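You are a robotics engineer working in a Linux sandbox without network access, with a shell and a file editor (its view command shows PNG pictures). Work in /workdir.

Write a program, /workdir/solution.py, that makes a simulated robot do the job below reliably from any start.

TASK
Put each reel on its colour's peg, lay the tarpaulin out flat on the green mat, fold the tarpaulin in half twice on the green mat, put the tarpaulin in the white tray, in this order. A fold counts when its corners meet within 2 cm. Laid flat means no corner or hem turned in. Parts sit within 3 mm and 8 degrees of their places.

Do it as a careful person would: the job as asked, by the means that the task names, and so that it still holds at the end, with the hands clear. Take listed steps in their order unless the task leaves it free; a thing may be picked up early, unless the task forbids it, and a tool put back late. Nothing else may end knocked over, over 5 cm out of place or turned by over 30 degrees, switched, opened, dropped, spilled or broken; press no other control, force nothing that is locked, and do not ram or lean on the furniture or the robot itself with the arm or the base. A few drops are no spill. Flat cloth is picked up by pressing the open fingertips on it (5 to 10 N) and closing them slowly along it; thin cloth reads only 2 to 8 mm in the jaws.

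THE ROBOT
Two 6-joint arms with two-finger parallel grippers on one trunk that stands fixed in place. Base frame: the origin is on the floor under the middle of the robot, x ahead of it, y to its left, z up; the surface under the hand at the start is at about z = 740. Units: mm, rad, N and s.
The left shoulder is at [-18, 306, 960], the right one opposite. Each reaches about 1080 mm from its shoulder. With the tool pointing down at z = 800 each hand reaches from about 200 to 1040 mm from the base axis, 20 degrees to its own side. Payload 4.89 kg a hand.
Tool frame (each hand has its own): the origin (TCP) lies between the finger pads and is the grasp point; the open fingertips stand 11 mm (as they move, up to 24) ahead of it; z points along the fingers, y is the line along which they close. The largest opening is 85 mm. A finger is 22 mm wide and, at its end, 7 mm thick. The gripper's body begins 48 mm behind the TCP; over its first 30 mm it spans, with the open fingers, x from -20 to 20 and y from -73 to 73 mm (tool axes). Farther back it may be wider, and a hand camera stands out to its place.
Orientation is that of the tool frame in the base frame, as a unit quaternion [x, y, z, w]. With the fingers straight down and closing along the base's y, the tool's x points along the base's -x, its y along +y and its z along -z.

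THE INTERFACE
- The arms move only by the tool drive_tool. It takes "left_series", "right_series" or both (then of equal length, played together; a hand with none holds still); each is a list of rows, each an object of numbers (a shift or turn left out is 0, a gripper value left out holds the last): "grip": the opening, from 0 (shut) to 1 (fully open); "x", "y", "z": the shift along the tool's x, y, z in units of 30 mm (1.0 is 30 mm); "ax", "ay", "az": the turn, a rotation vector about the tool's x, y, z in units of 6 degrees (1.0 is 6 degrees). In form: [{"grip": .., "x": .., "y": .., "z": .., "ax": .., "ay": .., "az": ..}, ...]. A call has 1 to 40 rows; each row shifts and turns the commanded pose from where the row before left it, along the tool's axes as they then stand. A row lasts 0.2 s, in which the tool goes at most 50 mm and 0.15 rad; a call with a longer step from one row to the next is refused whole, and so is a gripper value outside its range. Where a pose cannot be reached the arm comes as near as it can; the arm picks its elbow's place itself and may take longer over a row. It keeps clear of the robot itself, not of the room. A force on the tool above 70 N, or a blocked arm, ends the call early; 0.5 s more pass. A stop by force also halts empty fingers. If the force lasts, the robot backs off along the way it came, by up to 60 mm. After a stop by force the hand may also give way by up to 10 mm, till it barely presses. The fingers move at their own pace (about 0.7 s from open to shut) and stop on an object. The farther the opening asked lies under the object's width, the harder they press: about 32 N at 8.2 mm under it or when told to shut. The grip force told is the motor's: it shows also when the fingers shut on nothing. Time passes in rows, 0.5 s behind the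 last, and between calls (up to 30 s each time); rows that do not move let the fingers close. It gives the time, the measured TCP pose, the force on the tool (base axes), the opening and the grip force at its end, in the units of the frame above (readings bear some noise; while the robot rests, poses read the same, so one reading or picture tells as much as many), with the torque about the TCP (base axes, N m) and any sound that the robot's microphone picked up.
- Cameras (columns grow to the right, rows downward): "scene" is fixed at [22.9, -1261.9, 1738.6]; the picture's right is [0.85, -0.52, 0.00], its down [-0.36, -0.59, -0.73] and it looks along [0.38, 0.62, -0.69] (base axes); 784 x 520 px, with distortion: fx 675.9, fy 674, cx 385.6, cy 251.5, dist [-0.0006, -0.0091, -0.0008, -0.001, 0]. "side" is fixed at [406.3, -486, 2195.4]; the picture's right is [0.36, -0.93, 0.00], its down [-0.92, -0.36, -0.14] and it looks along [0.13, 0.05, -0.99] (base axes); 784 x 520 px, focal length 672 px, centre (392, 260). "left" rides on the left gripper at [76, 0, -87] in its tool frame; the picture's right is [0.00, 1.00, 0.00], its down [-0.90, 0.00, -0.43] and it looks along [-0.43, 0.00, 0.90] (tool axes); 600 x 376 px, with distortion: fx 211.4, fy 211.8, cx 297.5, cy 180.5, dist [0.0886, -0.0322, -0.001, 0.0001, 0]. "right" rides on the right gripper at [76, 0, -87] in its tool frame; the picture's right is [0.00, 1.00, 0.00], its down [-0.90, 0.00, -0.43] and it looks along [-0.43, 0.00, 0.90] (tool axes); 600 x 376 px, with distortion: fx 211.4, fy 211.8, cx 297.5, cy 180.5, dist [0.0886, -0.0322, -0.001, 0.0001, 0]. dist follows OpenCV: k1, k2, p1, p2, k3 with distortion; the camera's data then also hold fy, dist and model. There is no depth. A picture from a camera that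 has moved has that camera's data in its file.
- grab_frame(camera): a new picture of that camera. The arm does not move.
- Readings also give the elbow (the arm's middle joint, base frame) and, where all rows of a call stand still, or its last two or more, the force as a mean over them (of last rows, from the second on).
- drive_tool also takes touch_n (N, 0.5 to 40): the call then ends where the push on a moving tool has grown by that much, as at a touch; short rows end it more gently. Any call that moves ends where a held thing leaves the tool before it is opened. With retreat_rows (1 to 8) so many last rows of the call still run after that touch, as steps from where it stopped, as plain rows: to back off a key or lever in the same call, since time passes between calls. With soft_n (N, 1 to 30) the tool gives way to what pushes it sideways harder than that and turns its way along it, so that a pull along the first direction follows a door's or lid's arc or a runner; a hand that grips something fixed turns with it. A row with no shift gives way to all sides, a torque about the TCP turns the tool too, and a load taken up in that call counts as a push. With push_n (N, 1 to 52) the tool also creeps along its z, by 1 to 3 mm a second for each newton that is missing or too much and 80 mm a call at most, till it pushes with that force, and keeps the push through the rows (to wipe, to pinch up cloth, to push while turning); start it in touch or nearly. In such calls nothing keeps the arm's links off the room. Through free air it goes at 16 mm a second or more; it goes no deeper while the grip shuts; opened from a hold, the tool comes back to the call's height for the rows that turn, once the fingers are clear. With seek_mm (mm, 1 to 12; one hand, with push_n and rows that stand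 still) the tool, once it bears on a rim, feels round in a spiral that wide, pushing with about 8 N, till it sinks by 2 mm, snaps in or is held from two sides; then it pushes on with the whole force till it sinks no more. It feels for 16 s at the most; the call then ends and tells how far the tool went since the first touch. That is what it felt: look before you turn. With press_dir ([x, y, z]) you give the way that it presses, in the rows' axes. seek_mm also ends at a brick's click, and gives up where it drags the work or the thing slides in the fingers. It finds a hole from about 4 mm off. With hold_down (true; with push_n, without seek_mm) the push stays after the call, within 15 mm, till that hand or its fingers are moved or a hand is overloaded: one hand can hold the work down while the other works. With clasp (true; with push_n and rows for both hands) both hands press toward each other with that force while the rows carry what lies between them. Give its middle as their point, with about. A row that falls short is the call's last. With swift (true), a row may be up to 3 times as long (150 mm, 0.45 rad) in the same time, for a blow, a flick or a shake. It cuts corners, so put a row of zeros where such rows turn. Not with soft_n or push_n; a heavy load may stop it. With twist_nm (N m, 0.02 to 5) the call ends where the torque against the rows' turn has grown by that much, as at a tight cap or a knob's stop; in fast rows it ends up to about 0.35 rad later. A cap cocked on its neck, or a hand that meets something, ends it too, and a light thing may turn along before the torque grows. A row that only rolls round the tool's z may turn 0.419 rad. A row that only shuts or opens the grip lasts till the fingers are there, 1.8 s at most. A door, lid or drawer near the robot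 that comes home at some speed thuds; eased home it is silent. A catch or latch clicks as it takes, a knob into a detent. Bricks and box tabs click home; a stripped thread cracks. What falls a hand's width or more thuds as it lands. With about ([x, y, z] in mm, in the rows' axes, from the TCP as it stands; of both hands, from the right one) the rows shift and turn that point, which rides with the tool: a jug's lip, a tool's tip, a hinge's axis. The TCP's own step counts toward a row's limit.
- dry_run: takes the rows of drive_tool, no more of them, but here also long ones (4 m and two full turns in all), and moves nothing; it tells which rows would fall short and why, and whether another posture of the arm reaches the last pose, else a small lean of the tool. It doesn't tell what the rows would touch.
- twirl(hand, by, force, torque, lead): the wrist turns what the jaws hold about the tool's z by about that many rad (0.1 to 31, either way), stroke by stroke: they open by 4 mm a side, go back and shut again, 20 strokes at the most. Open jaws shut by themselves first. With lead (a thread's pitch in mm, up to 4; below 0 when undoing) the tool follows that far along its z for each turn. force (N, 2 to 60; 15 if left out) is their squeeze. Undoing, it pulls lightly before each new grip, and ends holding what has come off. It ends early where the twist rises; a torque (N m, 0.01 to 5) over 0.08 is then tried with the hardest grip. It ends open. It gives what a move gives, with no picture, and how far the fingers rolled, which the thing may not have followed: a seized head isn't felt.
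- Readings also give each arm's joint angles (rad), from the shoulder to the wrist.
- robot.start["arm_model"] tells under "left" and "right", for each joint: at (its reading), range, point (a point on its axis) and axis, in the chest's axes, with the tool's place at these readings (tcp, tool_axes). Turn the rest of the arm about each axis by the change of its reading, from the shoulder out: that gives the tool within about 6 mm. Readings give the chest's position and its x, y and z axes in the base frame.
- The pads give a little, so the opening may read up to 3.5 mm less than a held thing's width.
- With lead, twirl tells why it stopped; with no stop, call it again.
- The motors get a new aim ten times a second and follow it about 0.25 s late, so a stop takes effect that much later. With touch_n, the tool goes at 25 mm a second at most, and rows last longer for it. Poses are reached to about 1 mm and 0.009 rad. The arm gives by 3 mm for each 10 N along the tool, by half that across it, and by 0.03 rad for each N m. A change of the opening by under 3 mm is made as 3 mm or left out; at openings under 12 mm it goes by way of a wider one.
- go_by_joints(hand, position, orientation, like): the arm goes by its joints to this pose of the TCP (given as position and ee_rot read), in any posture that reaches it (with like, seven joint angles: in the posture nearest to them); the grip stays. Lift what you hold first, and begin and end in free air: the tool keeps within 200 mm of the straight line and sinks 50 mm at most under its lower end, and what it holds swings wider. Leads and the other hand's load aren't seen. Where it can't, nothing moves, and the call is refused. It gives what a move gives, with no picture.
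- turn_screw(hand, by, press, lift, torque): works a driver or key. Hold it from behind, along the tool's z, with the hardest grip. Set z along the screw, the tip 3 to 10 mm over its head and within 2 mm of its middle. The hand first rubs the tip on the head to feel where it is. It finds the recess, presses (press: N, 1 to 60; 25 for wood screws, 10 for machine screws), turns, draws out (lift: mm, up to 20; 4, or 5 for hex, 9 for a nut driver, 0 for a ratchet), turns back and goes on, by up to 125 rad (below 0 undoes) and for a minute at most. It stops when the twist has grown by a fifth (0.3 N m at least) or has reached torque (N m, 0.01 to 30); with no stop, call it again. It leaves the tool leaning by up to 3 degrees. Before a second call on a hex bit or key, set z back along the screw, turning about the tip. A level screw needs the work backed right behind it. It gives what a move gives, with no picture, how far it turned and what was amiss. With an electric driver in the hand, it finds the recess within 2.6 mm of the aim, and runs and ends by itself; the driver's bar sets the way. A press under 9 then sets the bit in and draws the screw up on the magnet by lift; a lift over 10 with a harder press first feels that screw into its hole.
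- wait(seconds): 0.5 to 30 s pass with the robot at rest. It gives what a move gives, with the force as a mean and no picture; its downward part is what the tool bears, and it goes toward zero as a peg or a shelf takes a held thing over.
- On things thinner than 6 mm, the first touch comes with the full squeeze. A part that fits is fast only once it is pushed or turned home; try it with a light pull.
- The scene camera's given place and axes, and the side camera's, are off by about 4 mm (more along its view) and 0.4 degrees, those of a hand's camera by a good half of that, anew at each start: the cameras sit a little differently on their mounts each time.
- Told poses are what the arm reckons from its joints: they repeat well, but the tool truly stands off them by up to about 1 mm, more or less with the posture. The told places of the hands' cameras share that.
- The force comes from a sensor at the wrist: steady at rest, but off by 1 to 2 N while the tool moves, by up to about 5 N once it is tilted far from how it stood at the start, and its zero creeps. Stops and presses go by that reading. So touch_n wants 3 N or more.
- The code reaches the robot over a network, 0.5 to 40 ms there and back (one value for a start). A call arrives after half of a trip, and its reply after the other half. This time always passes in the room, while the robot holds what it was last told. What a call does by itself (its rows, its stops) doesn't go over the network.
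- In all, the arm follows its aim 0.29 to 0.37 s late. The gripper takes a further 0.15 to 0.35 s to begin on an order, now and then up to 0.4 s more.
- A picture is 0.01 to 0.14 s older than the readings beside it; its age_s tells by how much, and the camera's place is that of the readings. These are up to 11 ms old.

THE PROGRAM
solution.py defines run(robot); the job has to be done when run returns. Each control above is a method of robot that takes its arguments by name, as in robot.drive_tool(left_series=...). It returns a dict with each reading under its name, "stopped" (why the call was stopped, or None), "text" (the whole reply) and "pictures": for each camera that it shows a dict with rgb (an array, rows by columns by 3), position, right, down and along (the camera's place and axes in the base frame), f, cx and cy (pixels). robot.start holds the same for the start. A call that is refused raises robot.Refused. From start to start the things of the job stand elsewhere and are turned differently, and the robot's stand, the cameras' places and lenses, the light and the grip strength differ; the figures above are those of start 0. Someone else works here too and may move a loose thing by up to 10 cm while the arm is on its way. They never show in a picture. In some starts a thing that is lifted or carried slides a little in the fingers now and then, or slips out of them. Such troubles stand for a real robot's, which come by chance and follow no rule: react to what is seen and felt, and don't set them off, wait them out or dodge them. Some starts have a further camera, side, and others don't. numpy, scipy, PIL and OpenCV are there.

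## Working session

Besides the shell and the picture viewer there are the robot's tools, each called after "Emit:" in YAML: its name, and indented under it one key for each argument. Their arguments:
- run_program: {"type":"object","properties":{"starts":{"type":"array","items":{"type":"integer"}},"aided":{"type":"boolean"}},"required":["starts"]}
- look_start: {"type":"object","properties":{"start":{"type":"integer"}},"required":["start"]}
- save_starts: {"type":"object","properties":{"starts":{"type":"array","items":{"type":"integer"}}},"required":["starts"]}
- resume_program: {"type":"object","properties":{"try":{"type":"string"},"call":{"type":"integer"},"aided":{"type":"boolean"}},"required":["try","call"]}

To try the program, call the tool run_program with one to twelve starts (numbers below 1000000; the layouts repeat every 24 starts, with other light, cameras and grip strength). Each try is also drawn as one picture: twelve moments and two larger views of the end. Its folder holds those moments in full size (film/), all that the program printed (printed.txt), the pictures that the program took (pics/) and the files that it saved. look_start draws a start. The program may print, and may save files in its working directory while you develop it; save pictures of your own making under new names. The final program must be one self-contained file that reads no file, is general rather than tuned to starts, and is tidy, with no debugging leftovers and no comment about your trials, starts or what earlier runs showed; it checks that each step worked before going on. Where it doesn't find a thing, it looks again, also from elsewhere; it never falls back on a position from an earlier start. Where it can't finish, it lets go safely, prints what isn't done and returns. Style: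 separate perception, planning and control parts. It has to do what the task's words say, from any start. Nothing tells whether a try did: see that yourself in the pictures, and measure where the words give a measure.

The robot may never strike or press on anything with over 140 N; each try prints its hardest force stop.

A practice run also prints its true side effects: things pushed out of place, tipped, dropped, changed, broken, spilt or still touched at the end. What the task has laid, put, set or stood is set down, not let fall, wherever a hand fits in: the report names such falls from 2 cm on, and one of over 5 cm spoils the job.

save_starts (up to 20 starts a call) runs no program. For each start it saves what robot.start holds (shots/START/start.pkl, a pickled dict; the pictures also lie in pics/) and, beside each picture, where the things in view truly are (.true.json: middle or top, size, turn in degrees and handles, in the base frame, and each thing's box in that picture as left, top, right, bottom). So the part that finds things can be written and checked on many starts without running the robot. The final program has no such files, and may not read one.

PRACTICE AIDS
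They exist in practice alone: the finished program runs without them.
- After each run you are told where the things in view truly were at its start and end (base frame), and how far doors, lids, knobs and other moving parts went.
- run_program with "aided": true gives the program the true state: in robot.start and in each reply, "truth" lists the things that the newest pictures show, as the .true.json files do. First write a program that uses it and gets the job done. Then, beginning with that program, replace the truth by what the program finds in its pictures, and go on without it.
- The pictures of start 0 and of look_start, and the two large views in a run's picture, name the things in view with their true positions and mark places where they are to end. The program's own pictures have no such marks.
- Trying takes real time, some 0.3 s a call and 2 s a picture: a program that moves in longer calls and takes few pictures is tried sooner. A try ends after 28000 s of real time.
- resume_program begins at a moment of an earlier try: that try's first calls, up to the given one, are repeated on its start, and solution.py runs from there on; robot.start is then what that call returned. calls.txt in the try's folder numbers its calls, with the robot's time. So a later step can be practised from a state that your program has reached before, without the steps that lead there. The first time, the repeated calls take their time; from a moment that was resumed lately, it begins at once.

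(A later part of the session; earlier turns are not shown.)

```bash
cd /workdir && cat dev/src/c_planning.py
```

```text
# ======================================================================
# Planning
# ======================================================================

REEL_OPENING = 50.0
REEL_GRIP = 21.0
REEL_RELEASE = 38.0
REEL_CARRY_Z = PEG_TOP_Z + 10 + REEL_HEIGHT / 2
TIPPING_LEAN = 1.13
SLIDE_OPENING = 42.0
SLIDE_INSET = 34.0
FOLD_OPENING = 42.0
FOLD_INSET = 12.0
FOLD_SKEW = 0.3
TENT_HEIGHT = 50.0
LAY_LEAN = 0.5
LAY_HEIGHT = 7.0
OVERHANG = 25.0
HEM_INSET = 20.0
SCOOP_LEAN = 0.7
SCOOP_DEPTH = 40.0
SCOOP_GAP = 5.0
HEM_LEAN = 0.2
HEM_HEIGHT = 12.0
PEAK = 2.0
HITCH = 130.0
DRAG_LEAN = 0.45
DRAG_MARKS = ((-100, 215, 25), (-50, 135, 50), (-25, 80, 50), (5, 20, 30), (64, -62, 20))

ReelPlan = namedtuple('ReelPlan', 'hand yaw pick_axes place_axes')
RescuePlan = namedtuple('RescuePlan', 'hand pick lean opening place yaw')
SlidePlan = namedtuple('SlidePlan', 'paths result')
PinchPlan = namedtuple('PinchPlan', 'spots axes direction track result')
Station = namedtuple('Station', 'point angle lean opening', defaults=[0.0])
Grip = namedtuple('Grip', 'aside slant camera_side')
HemPlan = namedtuple('HemPlan', 'grips grasp stations')


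class Arm:
    """The inverse kinematics of one arm, elbow up, as spheres that cover its links."""

    UPPER_ARM, FOREARM, WRIST_OFFSET, WRIST, TOOL = 425.0, 392.0, 134.0, 100.0, 242.0
    STRETCH = 803.0
    SHOULDER_ROOM = 166.0
    ROLL = 2.85
    RADII = np.array([65, 65, 50, 48, 62, 60, 60, 45, 38, 38, 28])

    def __init__(self, hand, start):
        self.base = np.array(start['arm_model'][hand]['point'][0]) + start['chest position']
        self.side = 1 if hand == 'left' else -1

    def facing(self, pose):
        """The bearing of the arm's plane."""
        wrist = pose.p - self.TOOL * pose.R[:, 2] - self.base
        return bearing(wrist) + self.side * math.asin(min(1.0, self.WRIST_OFFSET / math.hypot(*wrist[:2])))

    def links(self, pose, reserve=0.0):
        """Centres of the spheres, or None where the arm cannot take the pose."""
        x, y, z = pose.R.T
        ahead = heading(self.facing(pose))
        outward = self.side * left_of(ahead)
        wrist_axis = unit((z @ ahead) * UP - z[2] * ahead)
        wrist = pose.p - self.TOOL * z
        bend = wrist - self.WRIST * wrist_axis
        end = bend + self.WRIST_OFFSET * outward
        span = length(end - self.base)
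        if (apart(end, self.base) < self.SHOULDER_ROOM - 0.1 * (end[2] - self.base[2]) or span > self.STRETCH - reserve
                or x @ wrist_axis > -math.cos(self.ROLL)):
            return None
        slope = math.atan2(end[2] - self.base[2], (end - self.base) @ ahead) + math.acos(
            (span ** 2 + self.UPPER_ARM ** 2 - self.FOREARM ** 2) / (2 * span * self.UPPER_ARM))
        elbow = self.base + self.UPPER_ARM * (math.cos(slope) * ahead + math.sin(slope) * UP)
        return np.array([elbow - 138 * outward, elbow, (2 * elbow + end) / 3, (elbow + 2 * end) / 3, end, bend, wrist,
                         pose.p - 150 * z, pose.p - 75 * z + 35 * y, pose.p - 75 * z - 35 * y,
                         pose.p + pose.R @ CAMERA_IN_TOOL])


class Workspace:
    """Where the arms may be: in reach, clear of each other, and short of whatever is behind the tarpaulin."""

    def __init__(self, start, mat, tarp):
        self.arms = {hand: Arm(hand, start) for hand in HANDS}
        self.mat = mat
        self.limit = mat.local(tarp)[1] + 100

    def hands_near(self, point):
        return sorted(HANDS, key=lambda hand: apart(self.arms[hand].base, point))

    def fits(self, hand, poses, reserve=0.0):
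        for pose in poses:
            links = self.arms[hand].links(pose, reserve)
            if links is None or np.max(self.mat.local(links)[:, 1] + Arm.RADII) > self.limit - reserve:
                return False
        return True

    def gap(self, poses):
        """The room between the two arms at {hand: pose}."""
        left, right = (self.arms[hand].links(poses[hand], -13) for hand in HANDS)
        if left is None or right is None:
            return math.inf
        return np.min(np.linalg.norm(left[:, None] - right, axis=-1) - Arm.RADII[:, None] - Arm.RADII)

    def routes(self, starts, goals):
        """Straight ways between poses, {hand: poses}, on which no wrist rolls through its stop."""
        ends = {}
        for hand, goal in goals.items():
            ends[hand] = []
            for pose in (starts[hand], goal):
                yaw, lean = yaw_and_lean(pose.R)
                facing = self.arms[hand].facing(pose)
                ends[hand].append(np.array([*pose.p, facing + wrap(yaw - facing), *lean]))
        parts = max(math.ceil(max(length(b[:3] - a[:3]) / 120, length(b[3:] - a[3:]) / 0.42, 1))
                    for a, b in ends.values())
        return {hand: [Pose(x[:3], pointing(x[3], x[4:])) for x in np.linspace(a, b, parts + 1)[1:]]
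                for hand, (a, b) in ends.items()}

    def parking(self, hand, now, other, other_poses):
        """A drawn-in pose, as near to the present one as leaves the other arm room."""
        base = self.arms[hand].base
        options = []
        for swing in np.arange(-0.9, 1.0, 0.15):
            angle = bearing(now.p - base) + swing
            pose = Pose(at_height(base + 410 * heading(angle), TABLE_Z + 300), pointing(angle))
            if abs(angle) < 1.2 and self.fits(hand, [pose]):
                room = min(self.gap({hand: pose, other: theirs}) for theirs in other_poses)
                options.append((min(room, 130) - 20 * abs(swing), pose))
        return max(options, key=lambda option: option[0])[1] if options else now

    def look_pose(self, hand, point, height, yaw, ahead=0.0):
        """A pose with the camera at this height over point, leaning out as far as the reach demands."""
        outward = heading(bearing(point - self.arms[hand].base))
        for lean in np.arange(0, 0.62, 0.05):
            axes = pointing(yaw, lean * outward)
            pose = Pose(point - axes @ (CAMERA_IN_TOOL + [-ahead, 0, height]), axes)
            if self.fits(hand, [pose], reserve=5):
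                return pose
        return None


def cheapest(options):
    """The plan of the cheapest (cost, plan), or None if there is none."""
    return min(options, key=lambda option: option[0], default=(0, None))[1]


def reel_pose(centre, axes):
    """The pose in which the pads hold the upper part of an upright reel with this centre."""
    return Pose(centre + 3 * UP - 13 * axes[:, 2], axes)


def camera_over(point, pose):
    """The pose shifted level so that its camera is over point."""
    return Pose(at_height(point - pose.R @ CAMERA_IN_TOOL, pose.p[2]), pose.R)


def plan_reel(space, hands, reel, peg, others, tray):
    """The hand and the tool's axes for taking the reel and for setting it on its peg."""
    def usable(hand, place, axes):
        high = reel_pose(at_height(place, REEL_CARRY_Z), axes)
        low = reel_pose(at_height(place, MAT_Z + REEL_HEIGHT / 2), axes)
        return space.fits(hand, [low, high, camera_over(place, high)], reserve=5)

    def finger_room(yaw):
        fingers = [reel + side * (REEL_OPENING / 2 + 6) * left_of(heading(yaw)) for side in (-1, 1)]
        return min([apart(finger, other) - REEL_RADIUS for finger in fingers for other in others]
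                   + [-tray.outline.margin(finger) for finger in fingers] + [40])

    to_reel = math.copysign(1, tray.outline.v @ (reel - peg))
    along_row = [tray.outline.angle + side * math.pi / 2 + slant
                 for slant in (0, 0.3, -0.3, 0.6, -0.6) for side in (to_reel, -to_reel)]
    for lean, hand in itertools.product((0.0, 0.17, 0.34), hands):
        def axes(yaw, lean=lean):
            return pointing(yaw, lean * heading(yaw))
        place = next((yaw for yaw in along_row if usable(hand, peg, axes(yaw))), None)
        if place is None:
            continue
        picks = [place + change for change in np.linspace(-math.pi, math.pi, 25)]
        picks = [yaw for yaw in picks if finger_room(yaw) > 14 and usable(hand, reel, axes(yaw))]
        if picks:
            pick = max(picks, key=lambda yaw, place=place: finger_room(yaw) - 4 * abs(yaw - place))
            return ReelPlan(hand, pick, axes(pick), axes(place))
    return None


def rescue_pose(centre, yaw, lean=0.0):
    """The pose in which the pads reach a little past the reel's middle; a lean leaves the camera uppermost."""
    axes = pointing(yaw, -lean * heading(yaw))
    return Pose(centre - 16 * axes[:, 2] + 4 * lean * UP, axes)


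def plan_rescue(space, hands, reel, upright, columns, tray, tried):
    """How to take a fallen or far reel from among the columns, each (place, radius), and where to put it down.

    The poses that were tried in vain come last.
    """
    in_tray = tray.outline.margin(reel.centre) > 0

    def past_walls(point):
        """How far point lies past the middle of the tray's outer wall and, for a reel inside, of its divider."""
        divider = [tray.outline.local(point)[0] + PEGS_TO_TRAY - PEGS_TO_DIVIDER] if in_tray else []
        return np.array([tray.outline.margin(point) - WALL / 2] + divider)

    def finger_room(centre, yaw, opening):
        fingers = [Rect(centre + side * (opening / 2 + 4) * left_of(heading(yaw)), yaw, (22, 8)) for side in (-1, 1)]
        rooms = [length(np.maximum(abs(finger.local(place)) - finger.size / 2, 0)) - radius
                 for finger in fingers for place, radius in columns]
        rooms += [np.min(past_walls(corner) * np.sign(past_walls(reel.centre))) - WALL / 2
                  for finger in fingers for corner in finger.corners()]
        return min(rooms + [8])

    z = (TRAY_FLOOR_Z if in_tray else MAT_Z) + REEL_RADIUS
    yaws = reel.angle + np.linspace(0, 2 * math.pi, 24 if upright else 4, endpoint=False)
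    picks = []
    for yaw, shift, opening in itertools.product(yaws, np.linspace(-1, 1, 7) * (7 if upright else 9), (44.0, 35.0)):
        centre = at_height(reel.centre + shift * heading(yaw), z)
        room = finger_room(centre, yaw, opening)
        repeats = sum(apart(pose.p, centre) < 5 and abs(pose.R[:, 1] @ heading(yaw)) < 0.4 for pose in tried)
        if room > -5:
            picks.append((room - 0.2 * abs(shift) + 0.05 * opening - 4 * repeats, centre, yaw, opening))
    picks.sort(key=lambda option: -option[0])
    for lean, (_, centre, yaw, opening), hand in itertools.product((0, 0.3, -0.3, 0.6, 0.9), picks, hands):
        pick = rescue_pose(centre, yaw, lean)
        if space.fits(hand, [pick, raised(pick, 60)], reserve=5):
            leans = [lean] if upright or lean else [0, TIPPING_LEAN]
            place = _free_place(space, hand, leans, [place for place, _ in columns])
            if place:
                return RescuePlan(hand, pick, lean, opening, *place)
    return None


def _free_place(space, hand, leans, others):
    """The place on the mat and the yaw that give the leaning hand most room."""
    options = []
    for a, b, yaw in itertools.product(range(-120, 41, 40), range(-120, 81, 40), np.radians(range(0, 360, 45))):
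        place = space.mat.at(a, b, MAT_Z + REEL_RADIUS)
        body = [place + distance * heading(yaw) for distance in (0, 50, 100)]
        room = min(apart(point, other) for point in body for other in others)
        options.append((min(room, 110, 2 * space.mat.grown(30).margin(body[-1])) - 0.05 * math.hypot(a, b), place, yaw))
    for _, place, yaw in sorted(options, key=lambda option: -option[0]):
        poses = [raised(rescue_pose(place, yaw, lean), height) for height in (60, 0) for lean in leans]
        if space.fits(hand, poses, reserve=15):
            if np.min((space.arms[hand].links(poses[-1])[:, 2] - Arm.RADII)[:7]) > PEG_TOP_Z + 10:
                return place, yaw
    return None


def trailing(now, spot, legs):
    """The rectangles that a sheet passes as it trails behind the drawn spot.

    Each leg is (slant, distance): the spot moves at that slant to the line from the sheet's middle.
    """
    hitch = length(spot) + (0.27 * length(now.size)) ** 2 / length(spot)
    slants, steps = np.repeat(np.reshape(legs, (-1, 2)) * [1, 1 / 3], 3, axis=0).T
    swings = steps * np.sin(slants) / hitch
    angles = now.angle + np.cumsum(swings)
    moves = steps * np.exp(1j * (angles - swings / 2 + bearing(spot) + slants))
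    centres = complex(*now.at(*spot)[:2]) + np.cumsum(moves) - complex(*spot) * np.exp(1j * angles)
    return [Rect((centre.real, centre.imag), angle, now.size) for centre, angle in zip(centres, angles)]


def _press_paths(space, hand, points, angles):
    """The ways (cost, poses) in which a hand can press on the cloth all along these points."""
    paths = []
    for lean, quarter in itertools.product((0, 0.2, -0.2, 0.4, -0.4), range(4)):
        yaws = np.array(angles) + quarter * math.pi / 2
        poses = [raised(tips_at(at_height(point, MAT_Z + 2), pointing(yaw, lean * heading(yaw)), SLIDE_OPENING),
                        11 * abs(lean)) for point, yaw in zip(points, yaws)]
        if space.fits(hand, poses + [raised(poses[0], 62)], reserve=5):
            paths.append((abs(lean) + 0.01 * abs(wrap(yaws[0] - space.arms[hand].facing(poses[0]))), poses))
    return sorted(paths, key=lambda path: path[0])


def plan_pull(space, now, goal):
    """One hand presses near the sheet's rim and draws it toward goal; cloth that is pushed or twisted rucks up."""
    start = space.mat.local(now.corners())
    low = np.minimum(start.min(0), -space.mat.size / 2 - (45, 15))
    high = np.maximum(start.max(0), space.mat.size / 2 + (150, 60))

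    def misfit(legs, spot, goal):
        corners = np.array([stage.corners() for stage in trailing(now, spot, legs)[2::3]])
        local = space.mat.local(corners)
        beyond = np.maximum(local - high, low - local).clip(0)
        strain = np.sqrt(legs[1::2] + 1) * (0.1 + 0.25 * legs[::2] ** 2)
        return np.concatenate([(corners[-1] - goal.corners()).ravel() / 2, beyond.ravel(), strain])

    options = []
    for shares, flip in itertools.product(itertools.product((-1, 0, 1), repeat=2), (-math.pi, 0, math.pi)):
        turned = Rect(goal.centre, goal.angle + flip, now.size)
        if any(shares) and abs(turned.angle - now.angle) < 2.2:
            spot = (now.size / 2 - SLIDE_INSET) * shares
            fit = least_squares(misfit, [0, 5] * 3, bounds=([-1.35, 0] * 3, [1.35, 400] * 3), x_scale=[1, 200] * 3,
                                args=(spot, turned), max_nfev=20)
            options.append((fit.cost, spot, [now] + trailing(now, spot, fit.x)))
    plans = []
    for cost, spot, stages in sorted(options, key=lambda option: option[0])[:8]:
        for hand in HANDS:
            paths = _press_paths(space, hand, [stage.at(*spot) for stage in stages], [stage.angle for stage in stages])
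            plans += [(cost + 100 * lean, SlidePlan({hand: poses}, stages[-1])) for lean, poses in paths[:1]]
    return cheapest(plans)


def slack(corners, size):
    """How much each side falls short of its length, as [axis][side]."""
< truncated lines 303-319 >
...tertools.product(*(_press_paths(space, hand, line, [sheet.rect.angle] * 2)
                                                        for hand, line in zip(HANDS, order)))]
        for _, *paths in sorted(pairs, key=lambda pair: pair[0]):
            if all(space.gap(dict(zip(HANDS, poses))) > 15 for poses in zip(*paths)):
                return SlidePlan(dict(zip(HANDS, paths)), Rect(sheet.rect.centre, sheet.rect.angle, size))
    return None


def track_poses(spot, axes, direction, track):
    """Poses of shut fingers along a track of (advance, height, lean), the fingertips trailing."""
    return [tips_at(spot + advance * direction + height * UP, tilt(-lean * direction) @ axes)
            for advance, height, lean in track]


def fold_line(sheet):
    """The two places to pinch, so that the corners meet when the sheet hangs from them, and half its length."""
    corners = sheet.corners
    first, second = (corners[0] + corners[3]) / 2, (corners[1] + corners[2]) / 2
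    middle, across = (first + second) / 2, (corners[3] - corners[0] + corners[2] - corners[1]) / 2
    along = -left_of(unit(across))
    along = unit(along + FOLD_SKEW * (unit(second - first) - along))
    reach, aside = Rect(middle, bearing(along), (0, 0)).local(sheet.outline).T
    spots = []
    for end, inward in ((first, 1), (second, -1)):
        hem = reach[(abs(aside) < 25) & (abs(reach - (end - middle) @ along) < 30)]
        edge = np.median(hem) if len(hem) else (end - middle) @ along
        spots.append(at_height(middle + along * (edge + inward * FOLD_INSET), MAT_Z + 1))
    return spots, length(across) / 2


def lower_layer_shift(sheet, direction):
    """Which way the lower half of a skewed sheet will stick out, once it is folded and laid down along direction."""
    corners = sheet.corners
    across = corners[3] - corners[0] + corners[2] - corners[1]
    crease = unit(corners[1] - corners[0] + corners[2] - corners[3])
    return crease * (across @ crease) * math.copysign(0.5, across @ direction)


def hang_and_lay(hang, end):
    """The track that lifts a sheet till it hangs, and draws it flat with a shallow touchdown."""
    landing = [(0, hang + 16, 0), (18, hang + 2, 0), (62, hang - 16, 0), (98, hang - 40, 0),
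               (58 + hang, LAY_HEIGHT, LAY_LEAN)]
    start = end - landing[-1][0]
    return [(0, TENT_HEIGHT, 0), (0, hang + 20, 0)] + [(start + way, height, lean) for way, height, lean in landing]


def plan_fold(space, sheet, reserve=0.0):
    """Two hands pinch the ends of the fold, lift the sheet and lay its halves down together."""
    spots, half = fold_line(sheet)
    along = unit(spots[1] - spots[0])
    middle = (spots[0] + spots[1]) / 2
    weak = space.arms[space.hands_near(middle)[1]]
    directions = sorted((left_of(along), -left_of(along)), key=lambda way: way @ (middle - weak.base))
    left_first = apart(spots[0], weak.base) < apart(spots[1], weak.base)
    spots = dict(zip(HANDS, spots if left_first == (weak.side > 0) else spots[::-1]))
    plans = []
    for direction, share in itertools.product(directions, (0.65, 0.8, 0.9, 1.0, 1.1)):
        track = hang_and_lay(half - FOLD_OPENING / 2, share * half - FOLD_OPENING / 2)
        result = Rect(middle + (share - 0.5) * half * direction, bearing(direction),
                      (half, apart(*spots.values()) + 2 * FOLD_INSET))
        if space.mat.margin(result.corners()) < reserve / 2:
            continue
        options = {hand: _fold_holds(space, hand, spot, unit(middle - spot), direction, track, reserve)
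                   for hand, spot in spots.items()}
        for left, right in sorted(itertools.product(*options.values()), key=lambda pair: pair[0][0] + pair[1][0]):
            if all(space.gap(dict(zip(HANDS, poses))) > 12 + reserve / 2 for poses in zip(left[2], right[2])):
                axes = dict(zip(HANDS, (left[1], right[1])))
                plans.append((left[0] + right[0] + 0.01 * share, PinchPlan(spots, axes, direction, track, result)))
                break
    return cheapest(plans)


def _fold_holds(space, hand, spot, inward, direction, track, reserve):
    """The ways (cost, axes, poses) in which one hand can follow the track, leaning along the fold."""
    holds = []
    for flip, lean in itertools.product((0, 1), np.arange(-0.3, 0.51, 0.05)):
        axes = pointing(bearing(inward) + flip * math.pi, lean * inward)
        poses = track_poses(spot, axes, direction, [track[2], (0, 0, 0), track[1], track[-1]])
        if space.fits(hand, poses, reserve):
            holds.append((lean ** 2 + 0.01 * flip, axes, poses))
    return holds


def place_for_fold(space, now):
    """The place on the mat, well in from its edges and toward the farther arm, from which both hands can fold the sheet."""
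    weak = space.arms[space.hands_near(space.mat.centre)[1]].base
    places = []
    for quarter, a, b in itertools.product(range(-2, 2), range(-60, 61, 6), range(-96, 97, 12)):
        rotation = wrap(space.mat.angle + quarter * math.pi / 2 - now.angle)
        place = Rect(space.mat.at(a, b), now.angle + rotation, now.size)
        margin = space.mat.margin(place.corners())
        if margin > 9 and abs(rotation) < 2.2:
            places.append((0.5 * max(apart(place.centre, weak), 850) + 0.2 * apart(place.centre, now.centre)
                           - min(margin, 18) + 60 * abs(rotation) + 5 * rotation, place))
    places = [place for _, place in sorted(places, key=lambda option: option[0])]
    return next((place for reserve in (12, 4) for place in places[:6] + places[6::7]
                 if plan_fold(space, Sheet(place, place.corners(), place.corners()), reserve)), None)


def plan_shift(space, stages, lead):
    """One hand presses on a folded sheet, lead mm from its middle along u, and moves it through the rectangles."""
    steps = stages[:1]
    for now, goal in zip(stages, stages[1:]):
        count = math.ceil(max(abs(goal.angle - now.angle) / 0.3, apart(now.centre, goal.centre) / 60, 1))
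        steps += [Rect(now.centre + share * (goal.centre - now.centre), now.angle + share * (goal.angle - now.angle),
                       now.size) for share in np.linspace(0, 1, count + 1)[1:]]
    points, angles = [step.at(lead, 0) for step in steps], [step.angle for step in steps]
    return cheapest([(cost + 0.001 * apart(points[0], space.arms[hand].base), SlidePlan({hand: poses}, steps[-1]))
                     for hand in HANDS for cost, poses in _press_paths(space, hand, points, angles)[:1]])


def near_hem(sheet):
    """The frame that has its origin in the middle of the sheet's first hem, with u pointing into the sheet."""
    right, left = sheet.corners[[0, 3]]
    return Rect((right + left) / 2, bearing(-left_of(left - right)), (0, apart(right, left)))


def over_the_edge(sheet, edge, side, overhangs):
    """Where the sheet lies when its near corners, right and left, jut out so far over the table's edge at side."""
    hem = near_hem(sheet)
    angle = edge.angle + (overhangs[1] - overhangs[0]) / hem.size[1]
    placed = Rect(edge.at(-np.mean(overhangs), side), angle, hem.size)
    return Rect(placed.at(*hem.local(sheet.rect.centre)), sheet.rect.angle + wrap(angle - hem.angle), sheet.rect.size)


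def hem_pose(grip, station):
    """A hand's pose at a station, whose point lies on the line through the lower fingertips, at the hem's middle."""
    way = heading(station.angle)
    inward = -grip.camera_side * left_of(way)
    axes = tilt(station.lean * way) @ pointing(bearing(inward), grip.slant * inward)
    jaws = math.cos(station.lean) * way + math.sin(station.lean) * UP
    return tips_at(station.point + grip.aside * left_of(way) + station.opening / 2 * jaws, axes, station.opening)


def hem_paths(grips, stations):
    return {hand: [hem_pose(grip, station) for station in stations] for hand, grip in grips.items()}


def scoop(grasp):
    """Stations that bring the open lower fingers under the jutting hem and lift it, up to the station grasp."""
    return [Station(grasp.point + way * heading(grasp.angle) + height * UP, grasp.angle, grasp.lean, FULL_OPENING)
            for way, height in ((-45, 60), (-42, -SCOOP_DEPTH), (-2, -SCOOP_DEPTH), (-1, -14), (0, -4))]


def closing(grasp):
    """Stations that shut the jaws after the scoop, while the lower fingertips keep nearly still."""
    return [Station(grasp.point - 4 * share * UP, grasp.angle, grasp.lean, share * FULL_OPENING)
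            for share in np.linspace(1, 0, 11)]


def hem_plans(space, asides, grasp, stations):
    """The ways in which the hands, {hand: place along the hem}, can scoop it up and carry it; upright ones first."""
    stations_all = scoop(grasp) + stations
    usable = []
    for hand, aside in asides.items():
        camera_sides = (np.sign(aside),) if len(asides) == 2 else (1, -1)
        grips = (Grip(aside, *way) for way in itertools.product(np.arange(-0.5, 0.66, 0.05), camera_sides))
        usable.append([grip for grip in grips if space.fits(hand, (hem_pose(grip, at) for at in stations_all))])
    for choice in sorted(itertools.product(*usable), key=lambda choice: sum(grip.slant ** 2 for grip in choice)):
        grips = dict(zip(asides, choice))
        if len(grips) == 1 or all(space.gap(dict(zip(grips, poses))) > 12
                                  for poses in zip(*hem_paths(grips, stations_all).values())):
            yield HemPlan(grips, grasp, stations)


def both_corners(sheet):
    aside = near_hem(sheet).size[1] / 2 - HEM_INSET
    return {'left': aside, 'right': -aside}


def flap(sheet, grasp):
    """How far the hem will stand out beyond the fingertips, once it is folded over."""
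    return (grasp.point - near_hem(sheet).centre) @ heading(grasp.angle) + SCOOP_GAP


def plan_landing(sheet, side):
    """Where the near hem is to fall in the second fold.

    A skewed sheet cannot meet exactly at both sides, so it is made to meet at side, where the loose corners are.
    """
    hem, near, far = near_hem(sheet), sheet.corners[[0, 3]], sheet.corners[[1, 2]]
    axis = bearing((far - near).sum(0))
    skew = wrap(axis - bearing(-left_of(near[1] - near[0] + far[1] - far[0])))
    corner = Rect(far[(side + 1) // 2], 2 * (axis - FOLD_SKEW * skew) - hem.angle, hem.size)
    return Rect(corner.at(0, -side * hem.size[1] / 2), corner.angle, hem.size)


def fold_over(start, end, peak):
    """Stations that take a hem from start up to the height peak, which sets the crease, and down to end."""
    shape = [(0.04, 25, start.lean), (0.21, peak - 20, start.lean / 3), (0.29, peak, 0),
             (0.45, peak - 8, end.lean / 3), (0.69, peak - 40, end.lean / 1.5)]
    return [start] + [Station(at_height(start.point + share * (end.point - start.point), MAT_Z + height),
                              start.angle + share * wrap(end.angle - start.angle), lean)
                      for share, height, lean in shape] + [end]


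def second_fold_plans(space, sheet, grasp, side):
    """The ways to fold the near hem onto the far one.

    Where an arm is too short for that, the sheet is first drawn to the mat's near edge and the hands lean forward.
    """
    landing = plan_landing(sheet, side)
    half = apart(landing.centre, near_hem(sheet).centre) / 2
    room = space.mat.local(landing.centre)[0] - half + space.mat.size[0] / 2
    for back, lean in [(0, -HEM_LEAN)] + [(room, lean) for lean in np.arange(-HEM_LEAN, 0.5, 0.1)]:
        shift = -back * heading(grasp.angle)
        start = grasp._replace(point=grasp.point + shift + 0.1 * back * UP)
        end = Station(landing.at(-flap(sheet, grasp), 0, MAT_Z + HEM_HEIGHT) + shift, landing.angle, lean)
        yield from hem_plans(space, both_corners(sheet), grasp, fold_over(start, end, half - flap(sheet, grasp) + PEAK))


def corrected(plan, ahead, aside):
    """The plan of a fold whose hem is to fall so much farther ahead and to the left."""
    end, peak = plan.stations[-1], max(station.point[2] for station in plan.stations) - MAT_Z
    end = end._replace(point=Rect(end.point, end.angle, (0, 0)).at(ahead, aside, end.point[2]))
    return plan._replace(stations=fold_over(plan.stations[0], end, peak + 0.6 * ahead))


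def laid_in_the_bay(start, sheet, bay):
    """Stations that lift a sheet by its hem, carry it over the bay and draw it flat on the bay's floor."""
    askew = wrap(bearing(sheet.rect.centre - near_hem(sheet).centre) - start.angle)
    depths, sides = Rect(start.point, start.angle + askew, (0, 0)).local(sheet.corners).T
    hang = depths.max()
    clear = TRAY_RIM_Z + hang + 25
    lift = [Station(at_height(start.point + ahead * heading(start.angle), z), start.angle, start.lean)
            for ahead, z in ((5, TABLE_Z + 30), (60, TABLE_Z + hang), (90, clear))]
    landing = ((65, clear - TRAY_FLOOR_Z), (65, hang + 5), (37, hang - 12), (-5, hang - 50), (-35, HEM_HEIGHT + 3))
    return lift + [Station(bay.at(ahead, -(sides.min() + sides.max()) / 2, TRAY_FLOOR_Z + height), bay.angle - askew,
                           start.lean) for ahead, height in landing]


def drawn_into_the_bay(start, aside, sheet, bay):
    """Stations that draw a sheet by one corner over the mat and the tray's rim, so that it trails and stays flat."""
    angle, corner = start.angle, start.point + aside * left_of(heading(start.angle))
    diagonal = bearing(sheet.rect.centre - corner) - angle
    marks = [corner + 40 * (UP / 2 - left_of(heading(angle)))] + [bay.at(a, b, TABLE_Z + z) for a, b, z in DRAG_MARKS]
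    stations = []
    for mark in marks:
        for place in np.linspace(corner, mark, 5)[1:]:
            angle -= (place - corner) @ left_of(heading(angle + diagonal)) / HITCH
            corner = place
            stations.append(Station(corner - aside * left_of(heading(angle)), angle, DRAG_LEAN))
    return stations


def both_reach(space, bay):
    """Whether both hands can hold a hem over the far end of the bay."""
    station = Station(bay.at(65, 0, TRAY_RIM_Z + 100), bay.angle, SCOOP_LEAN)
    return any(hem_plans(space, {'left': 70.0, 'right': -70.0}, station, []))


def stow_plans(space, sheet, grasp, bay):
    """The ways to get the folded sheet into the bay; hanging from one hand, it would curl up."""
    asides = both_corners(sheet)
    yield from hem_plans(space, asides, grasp, laid_in_the_bay(grasp, sheet, bay))
    for hand in space.hands_near(bay.centre):
        yield from hem_plans(space, {hand: asides['right']}, grasp,
                             drawn_into_the_bay(grasp, asides['right'], sheet, bay))


def plan_half_turn(space, now):
    """One hand turns the folded sheet end for end, at the nearest place where it stays on the mat."""
    room = np.maximum(space.mat.size - length(now.size), 0) / 2
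    centre = space.mat.at(*np.clip(space.mat.local(now.centre), -room, room))
    plans = (plan_shift(space, [now, Rect(centre, now.angle, now.size), Rect(centre, now.angle + half, now.size)], 0.0)
             for half in (math.pi, -math.pi))
    return next(filter(None, plans), None)
```

```bash
cd /workdir && cat dev/src/d_control.py
```

```text
# ======================================================================
# Control
# ======================================================================

SLIDE_FORCE = 5.0
CLOSING_ROWS = 6
RELEASE_OPENING = 26.0
SHALLOW_GRIP = 14.0
PINCH_FORCE = 7.0
TENSION = 2.5
FREE_STEP = 40.0
CARRY_STEP = 20.0
LAY_STEP = 18.0
LAYER_READING = 0.83


def rows_along(starts, paths, step):
    """Rows for drive_tool that take the hands through their poses together, at most step mm a row."""
    rows = {hand: [] for hand in paths}
    now = dict(starts)
    for goals in zip(*paths.values()):
        goals = dict(zip(paths, goals))
        spins = {hand: Rotation.from_matrix(now[hand].R.T @ goal.R).as_rotvec() for hand, goal in goals.items()}
        count = max(math.ceil(max(length(goal.p - now[hand].p) / step, length(spins[hand]) / 0.141, 1))
                    for hand, goal in goals.items())
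        for hand, goal in goals.items():
            axes, shift, spin = now[hand].R, (goal.p - now[hand].p) / count, spins[hand] / count
            for _ in range(count):
                values = [*(axes.T @ shift / 30), *(np.degrees(spin) / 6)]
                rows[hand].append(dict(zip(('x', 'y', 'z', 'ax', 'ay', 'az'), map(float, values))))
                axes = axes @ turn(spin)
        now = goals
    return rows


class Rig:
    """The robot's hands and cameras."""

    def __init__(self, robot):
        self.robot = robot
        self.readings = dict(robot.start)
        self.mounts = {}
        self.space = None

    def pose(self, hand):
        return Pose(np.array(self.readings[f'{hand}_position'], float),
                    Rotation.from_quat(self.readings[f'{hand}_ee_rot']).as_matrix())

    def opening(self, hand):
        return self.readings[f'{hand}_opening']

    def force(self, hand):
        return np.array(self.readings[f'{hand}_force'], float)

    def tips(self, hand):
        pose = self.pose(hand)
        return pose.p + pose.R[:, 2] * finger_length(self.opening(hand))

    def view(self, camera):
        reply = self.robot.grab_frame(camera=camera)
        self.readings.update(reply)
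        return View(camera, reply['pictures'][camera]).remounted(self.mounts.get(camera, np.zeros(6)))

    def drive(self, rows, **options):
        """Play the rows; returns why they were stopped, or None."""
        for first in range(0, len(next(iter(rows.values()))), 40):
            series = {f'{hand}_series': part[first:first + 40] for hand, part in rows.items()}
            self.readings.update(self.robot.drive_tool(**series, **options))
            if self.readings['stopped']:
                return self.readings['stopped']
        return None

    def follow(self, paths, step=FREE_STEP, opening=None, **options):
        rows = rows_along({hand: self.pose(hand) for hand in paths}, paths, step)
        if opening is not None:
            for part in rows.values():
                part[0]['grip'] = opening / FULL_OPENING
        return self.drive(rows, **options)

    def keeps_to(self, paths, step):
        """Follow the paths; returns whether the hands got to their ends."""
        return not self.follow(paths, step) and self.miss({hand: path[-1] for hand, path in paths.items()}) < 10

    def hold_still(self, hands, rows, **options):
        return self.drive({hand: [{'x': 0.0} for _ in range(rows)] for hand in hands}, **options)

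    def grip(self, hands, opening, **options):
        return self.drive({hand: [{'grip': opening / FULL_OPENING}] for hand in hands}, **options)

    def rise(self, hands, opening=None):
        """Straight up till the fingertips are clear of everything on the table."""
        heights = {hand: max(0.0, PEG_TOP_Z + 25 - self.tips(hand)[2]) for hand in hands}
        if max(heights.values()) > 8:
            self.follow({hand: [raised(self.pose(hand), heights[hand])] for hand in hands}, 25, opening)

    def travel(self, goals, opening=None):
        """Go through free air to {hand: pose}, with the other arm out of the way."""
        routes = self.space.routes({hand: self.pose(hand) for hand in goals}, goals)
        if len(goals) == 1:
            self.make_room(*next(iter(routes.items())))
        elif min(self.space.gap(dict(zip(routes, poses))) for poses in zip(*routes.values())) < 5:
            for hand in goals:
                self.park(hand, [self.pose(other_hand(hand))])
            routes = self.space.routes({hand: self.pose(hand) for hand in goals}, goals)
        laden = opening is None and any(map(self.holds_reel, goals))
        stopped = self.follow(routes, CARRY_STEP if laden else FREE_STEP, opening)
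        if not stopped and self.miss(goals) > 4:
            stopped = self.follow({hand: [goal] for hand, goal in goals.items()})
        if stopped or self.miss(goals) > 4:
            raise Failed(stopped or 'a hand did not get to its place')

    def miss(self, goals):
        return max(length(self.pose(hand).p - goal.p) for hand, goal in goals.items())

    def make_room(self, hand, poses, room=50):
        """Park the other arm if it is near these poses of hand."""
        other = other_hand(hand)
        idle = self.pose(other)
        if min(self.space.gap({hand: pose, other: idle}) for pose in poses) < room or idle.p[2] < TABLE_Z + 220:
            self.park(other, poses + [self.pose(hand)])

    def park(self, hand, other_poses):
        self.rise([hand])
        now = self.pose(hand)
        goal = self.space.parking(hand, now, other_hand(hand), other_poses)
        self.follow(self.space.routes({hand: now}, {hand: goal}), opening=FULL_OPENING)

    def look(self, hands, point, height, yaw, ahead=0.0):
        """A picture of point from above, by the first of the hands that gets there, or None."""
        for hand in hands:
            pose = self.space.look_pose(hand, point, height, yaw, ahead)
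            if pose:
                self.rise(HANDS)
                self.travel({hand: pose}, FULL_OPENING)
                return self.view(hand)
        return None

    def press(self, poses, opening, force):
        """Set the open fingertips on the cloth at {hand: pose} and press."""
        self.travel({hand: raised(pose, 62) for hand, pose in poses.items()}, opening)
        if self.follow({hand: [raised(pose, 5)] for hand, pose in poses.items()}, 20):
            raise Failed('a hand met something on its way down to the tarpaulin')
        for _ in range(5):
            self.hold_still(poses, 4, push_n=force)
            if all(-self.force(hand) @ pose.R[:, 2] > 0.6 * force for hand, pose in poses.items()):
                return
        raise Failed('the fingertips did not come to bear on the tarpaulin')

    def slide(self, plan):
        if len(plan.paths) == 1:
            self.make_room(*next(iter(plan.paths.items())))
        self.press({hand: poses[0] for hand, poses in plan.paths.items()}, SLIDE_OPENING, SLIDE_FORCE)
        paths = {hand: [Pose(at_height(pose.p, self.pose(hand).p[2]), pose.R) for pose in poses[1:]]
                 for hand, poses in plan.paths.items()}
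        self.follow(paths, 16, push_n=SLIDE_FORCE)
        self.rise(paths)

    def pinch(self, plan):
        """Gather the cloth between the fingers; returns whether every hand holds it."""
        self.press({hand: raised(tips_at(spot, plan.axes[hand], FOLD_OPENING), 11 * abs(plan.axes[hand][2, 0]))
                    for hand, spot in plan.spots.items()}, FOLD_OPENING, PINCH_FORCE)
        openings = np.linspace(FOLD_OPENING, 0, CLOSING_ROWS + 1)[1:]
        rows = [{'grip': float(opening / FULL_OPENING), 'x': 0.001} for opening in openings] + [{'x': 0.0}] * 3
        self.drive({hand: rows for hand in plan.spots}, push_n=PINCH_FORCE)
        return self.holds_cloth(plan.spots)

    def holds_cloth(self, hands, least=1.2):
        return all(least < self.opening(hand) < 14 for hand in hands)

    def unpinch(self, plan):
        """Spread the gathered cloth out again and let go of it."""
        rows = [{'grip': float(opening / FULL_OPENING), 'x': 0.001}
                for opening in np.linspace(0, FOLD_OPENING, 6)[1:]] + [{'x': 0.0}] * 3
        self.drive({hand: rows for hand in plan.spots}, push_n=SLIDE_FORCE)
        self.rise(plan.spots)

    def tauten(self, spots):
        """Move the hands apart till the cloth between them is taut; returns the shift of each."""
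        middle = np.mean(list(spots.values()), 0)
        outward = {hand: unit(spot - middle) for hand, spot in spots.items()}
        starts = {hand: self.pose(hand) for hand in spots}
        shift = 0.0
        while shift < 7 and -np.mean([self.force(hand) @ way for hand, way in outward.items()]) < TENSION:
            shift += 1.0
            self.follow({hand: [Pose(start.p + shift * outward[hand], start.R)] for hand, start in starts.items()})
        return {hand: shift * way for hand, way in outward.items()}

    def carry(self, paths):
        """Take the held cloth along the paths, with a halt before it comes down; returns whether it is still held.

        If it is not, the hands go back the way they came.
        """
        paths = {hand: [self.pose(hand)] + path for hand, path in paths.items()}
        lead = next(iter(paths))
        points = np.array([pose.p for pose in paths[lead]])
        halt = np.flatnonzero(points[:, 2] > points[:, 2].max() - 5)[-1] + 1
        for part in (slice(1, halt), slice(halt, None)):
            if not (self.keeps_to({hand: path[part] for hand, path in paths.items()}, LAY_STEP)
                    and self.holds_cloth(paths)):
                away = np.linalg.norm(points - self.pose(lead).p, axis=1)
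                leg = np.argmin(away[:-1] + away[1:] - np.linalg.norm(np.diff(points, axis=0), axis=1))
                self.follow({hand: path[leg::-1] for hand, path in paths.items()}, LAY_STEP)
                return False
        return True

    def tent(self, plan):
        """Lift the pinched cloth a little and draw it taut; returns the paths for the rest of the track."""
        paths = {hand: track_poses(at_height(self.tips(hand), spot[2]), self.pose(hand).R, plan.direction, plan.track)
                 for hand, spot in plan.spots.items()}
        if self.follow({hand: path[:1] for hand, path in paths.items()}, LAY_STEP) or not self.holds_cloth(paths):
            return None
        shifts = self.tauten(plan.spots)
        return {hand: [Pose(pose.p + shifts[hand], pose.R) for pose in path[1:]] for hand, path in paths.items()}

    def put_back(self, plan):
        """Lower the pinched cloth to where it was taken, and let go of it."""
        self.follow({hand: [raised(self.pose(hand), MAT_Z + 12 - self.tips(hand)[2])] for hand in plan.spots}, 15)
        self.grip(plan.spots, FOLD_OPENING)
        self.rise(plan.spots)

    def let_slip(self, hands, opening):
        """Open the leaning fingers a little and draw them back, so that the cloth's end sinks flat."""
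        self.grip(hands, opening)
        poses = {hand: self.pose(hand) for hand in hands}
        self.follow({hand: [Pose(pose.p - 70 * pose.R[:, 2], pose.R)] for hand, pose in poses.items()}, 12)

    def reaches(self, poses):
        """Whether the hands get to {hand: pose} without meeting the robot's own body."""
        for hand, pose in poses.items():
            rows = rows_along({hand: self.pose(hand)}, {hand: [pose]}, 50)[hand]
            short = re.search(r'short: row ([\d, ]*\d)', self.robot.dry_run(**{f'{hand}_series': rows})['text'])
            if short and int(short[1].split()[-1]) == len(rows):
                return False
        return True

    def take_hem(self, plan, layers):
        """Scoop up the hem that juts out over the table's edge; returns whether so many layers are held."""
        stations = scoop(plan.grasp)
        self.rise(HANDS)
        if len(plan.grips) == 1:
            self.make_room(*next(iter(hem_paths(plan.grips, stations + plan.stations).items())))
        self.travel({hand: path[0] for hand, path in hem_paths(plan.grips, stations).items()}, FULL_OPENING)
        for part, step in ((stations[1:3], 15), (stations[3:], 8)):
            if not self.keeps_to(hem_paths(plan.grips, part), step):
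                raise Failed('a hand did not get under the hem')
        self.work_jaws(plan.grips, closing(plan.grasp)[1:])
        return self.holds_cloth(plan.grips, layers * LAYER_READING)

    def leave_hem(self, plan):
        """Undo take_hem."""
        self.work_jaws(plan.grips, closing(plan.grasp)[-2::-1])
        self.follow(hem_paths(plan.grips, scoop(plan.grasp)[-2::-1]), 15)

    def work_jaws(self, grips, stations):
        rows = rows_along({hand: self.pose(hand) for hand in grips}, hem_paths(grips, stations), 20)
        for part in rows.values():
            for row, station in zip(part, stations):
                row['grip'] = station.opening / FULL_OPENING
            part += [{'x': 0.0}] * 2
        self.drive(rows)

    def take_reel(self, hand, pose, opening=REEL_OPENING, spare=3.0):
        """Come down on the reel, grip it and lift it; a touch may stop the hand up to spare mm short of pose."""
        lift = REEL_CARRY_Z - MAT_Z - REEL_HEIGHT / 2
        self.travel({hand: raised(pose, lift)}, opening)
        self.follow({hand: [pose]}, 12, touch_n=8)
        short = self.pose(hand).p[2] - pose.p[2]
        if short < spare:
            self.grip([hand], REEL_GRIP)
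        gripped = self.holds_reel(hand)
        if not gripped:
            self.grip([hand], opening)
        if self.follow({hand: [raised(pose, lift + short)]}, 20) or not self.holds_reel(hand):
            raise Failed('it slipped out of the fingers' if gripped else 'the fingers missed it')

    def holds_reel(self, hand):
        return REEL_HEIGHT - 2.5 < self.opening(hand) < 2 * REEL_RADIUS + 3

    def holds_reel_by_its_ends(self, hand):
        return self.opening(hand) < REEL_HEIGHT + 1

    def seat_reel(self, hand, pose):
        """Lower the reel over the peg, feeling for it if need be; returns whether it went all the way down."""
        above = Pose(at_height(pose.p, self.pose(hand).p[2]), pose.R)
        self.travel({hand: above})
        self.follow({hand: [above]})
        for attempt in range(4):
            self.follow({hand: [raised(pose, -3)]}, 5, touch_n=4 + attempt)
            left = self.pose(hand).p[2] - pose.p[2]
            if left < 4 or not self.holds_reel(hand):
                return left < 4
            if attempt == 1 and left > PEG_TOP_Z - TRAY_FLOOR_Z - 4:
                self.hold_still([hand], 3, push_n=6, seek_mm=4, press_dir=list(-pose.R[2]))
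        return False

    def set_down(self, hand, pose=None):
        """Lower what the hand holds, over pose if one is given, till it touches; let go and rise."""
        if pose:
            self.travel({hand: Pose(at_height(pose.p, self.pose(hand).p[2]), pose.R)})
            self.follow({hand: [raised(pose, SHALLOW_GRIP + 6)]}, 15)
        self.follow({hand: [raised(self.pose(hand), MAT_Z - self.tips(hand)[2])]}, 6, touch_n=3)
        self.grip([hand], REEL_RELEASE + 6)
        self.rise([hand])


def other_hand(hand):
    return HANDS[1 - HANDS.index(hand)]
```

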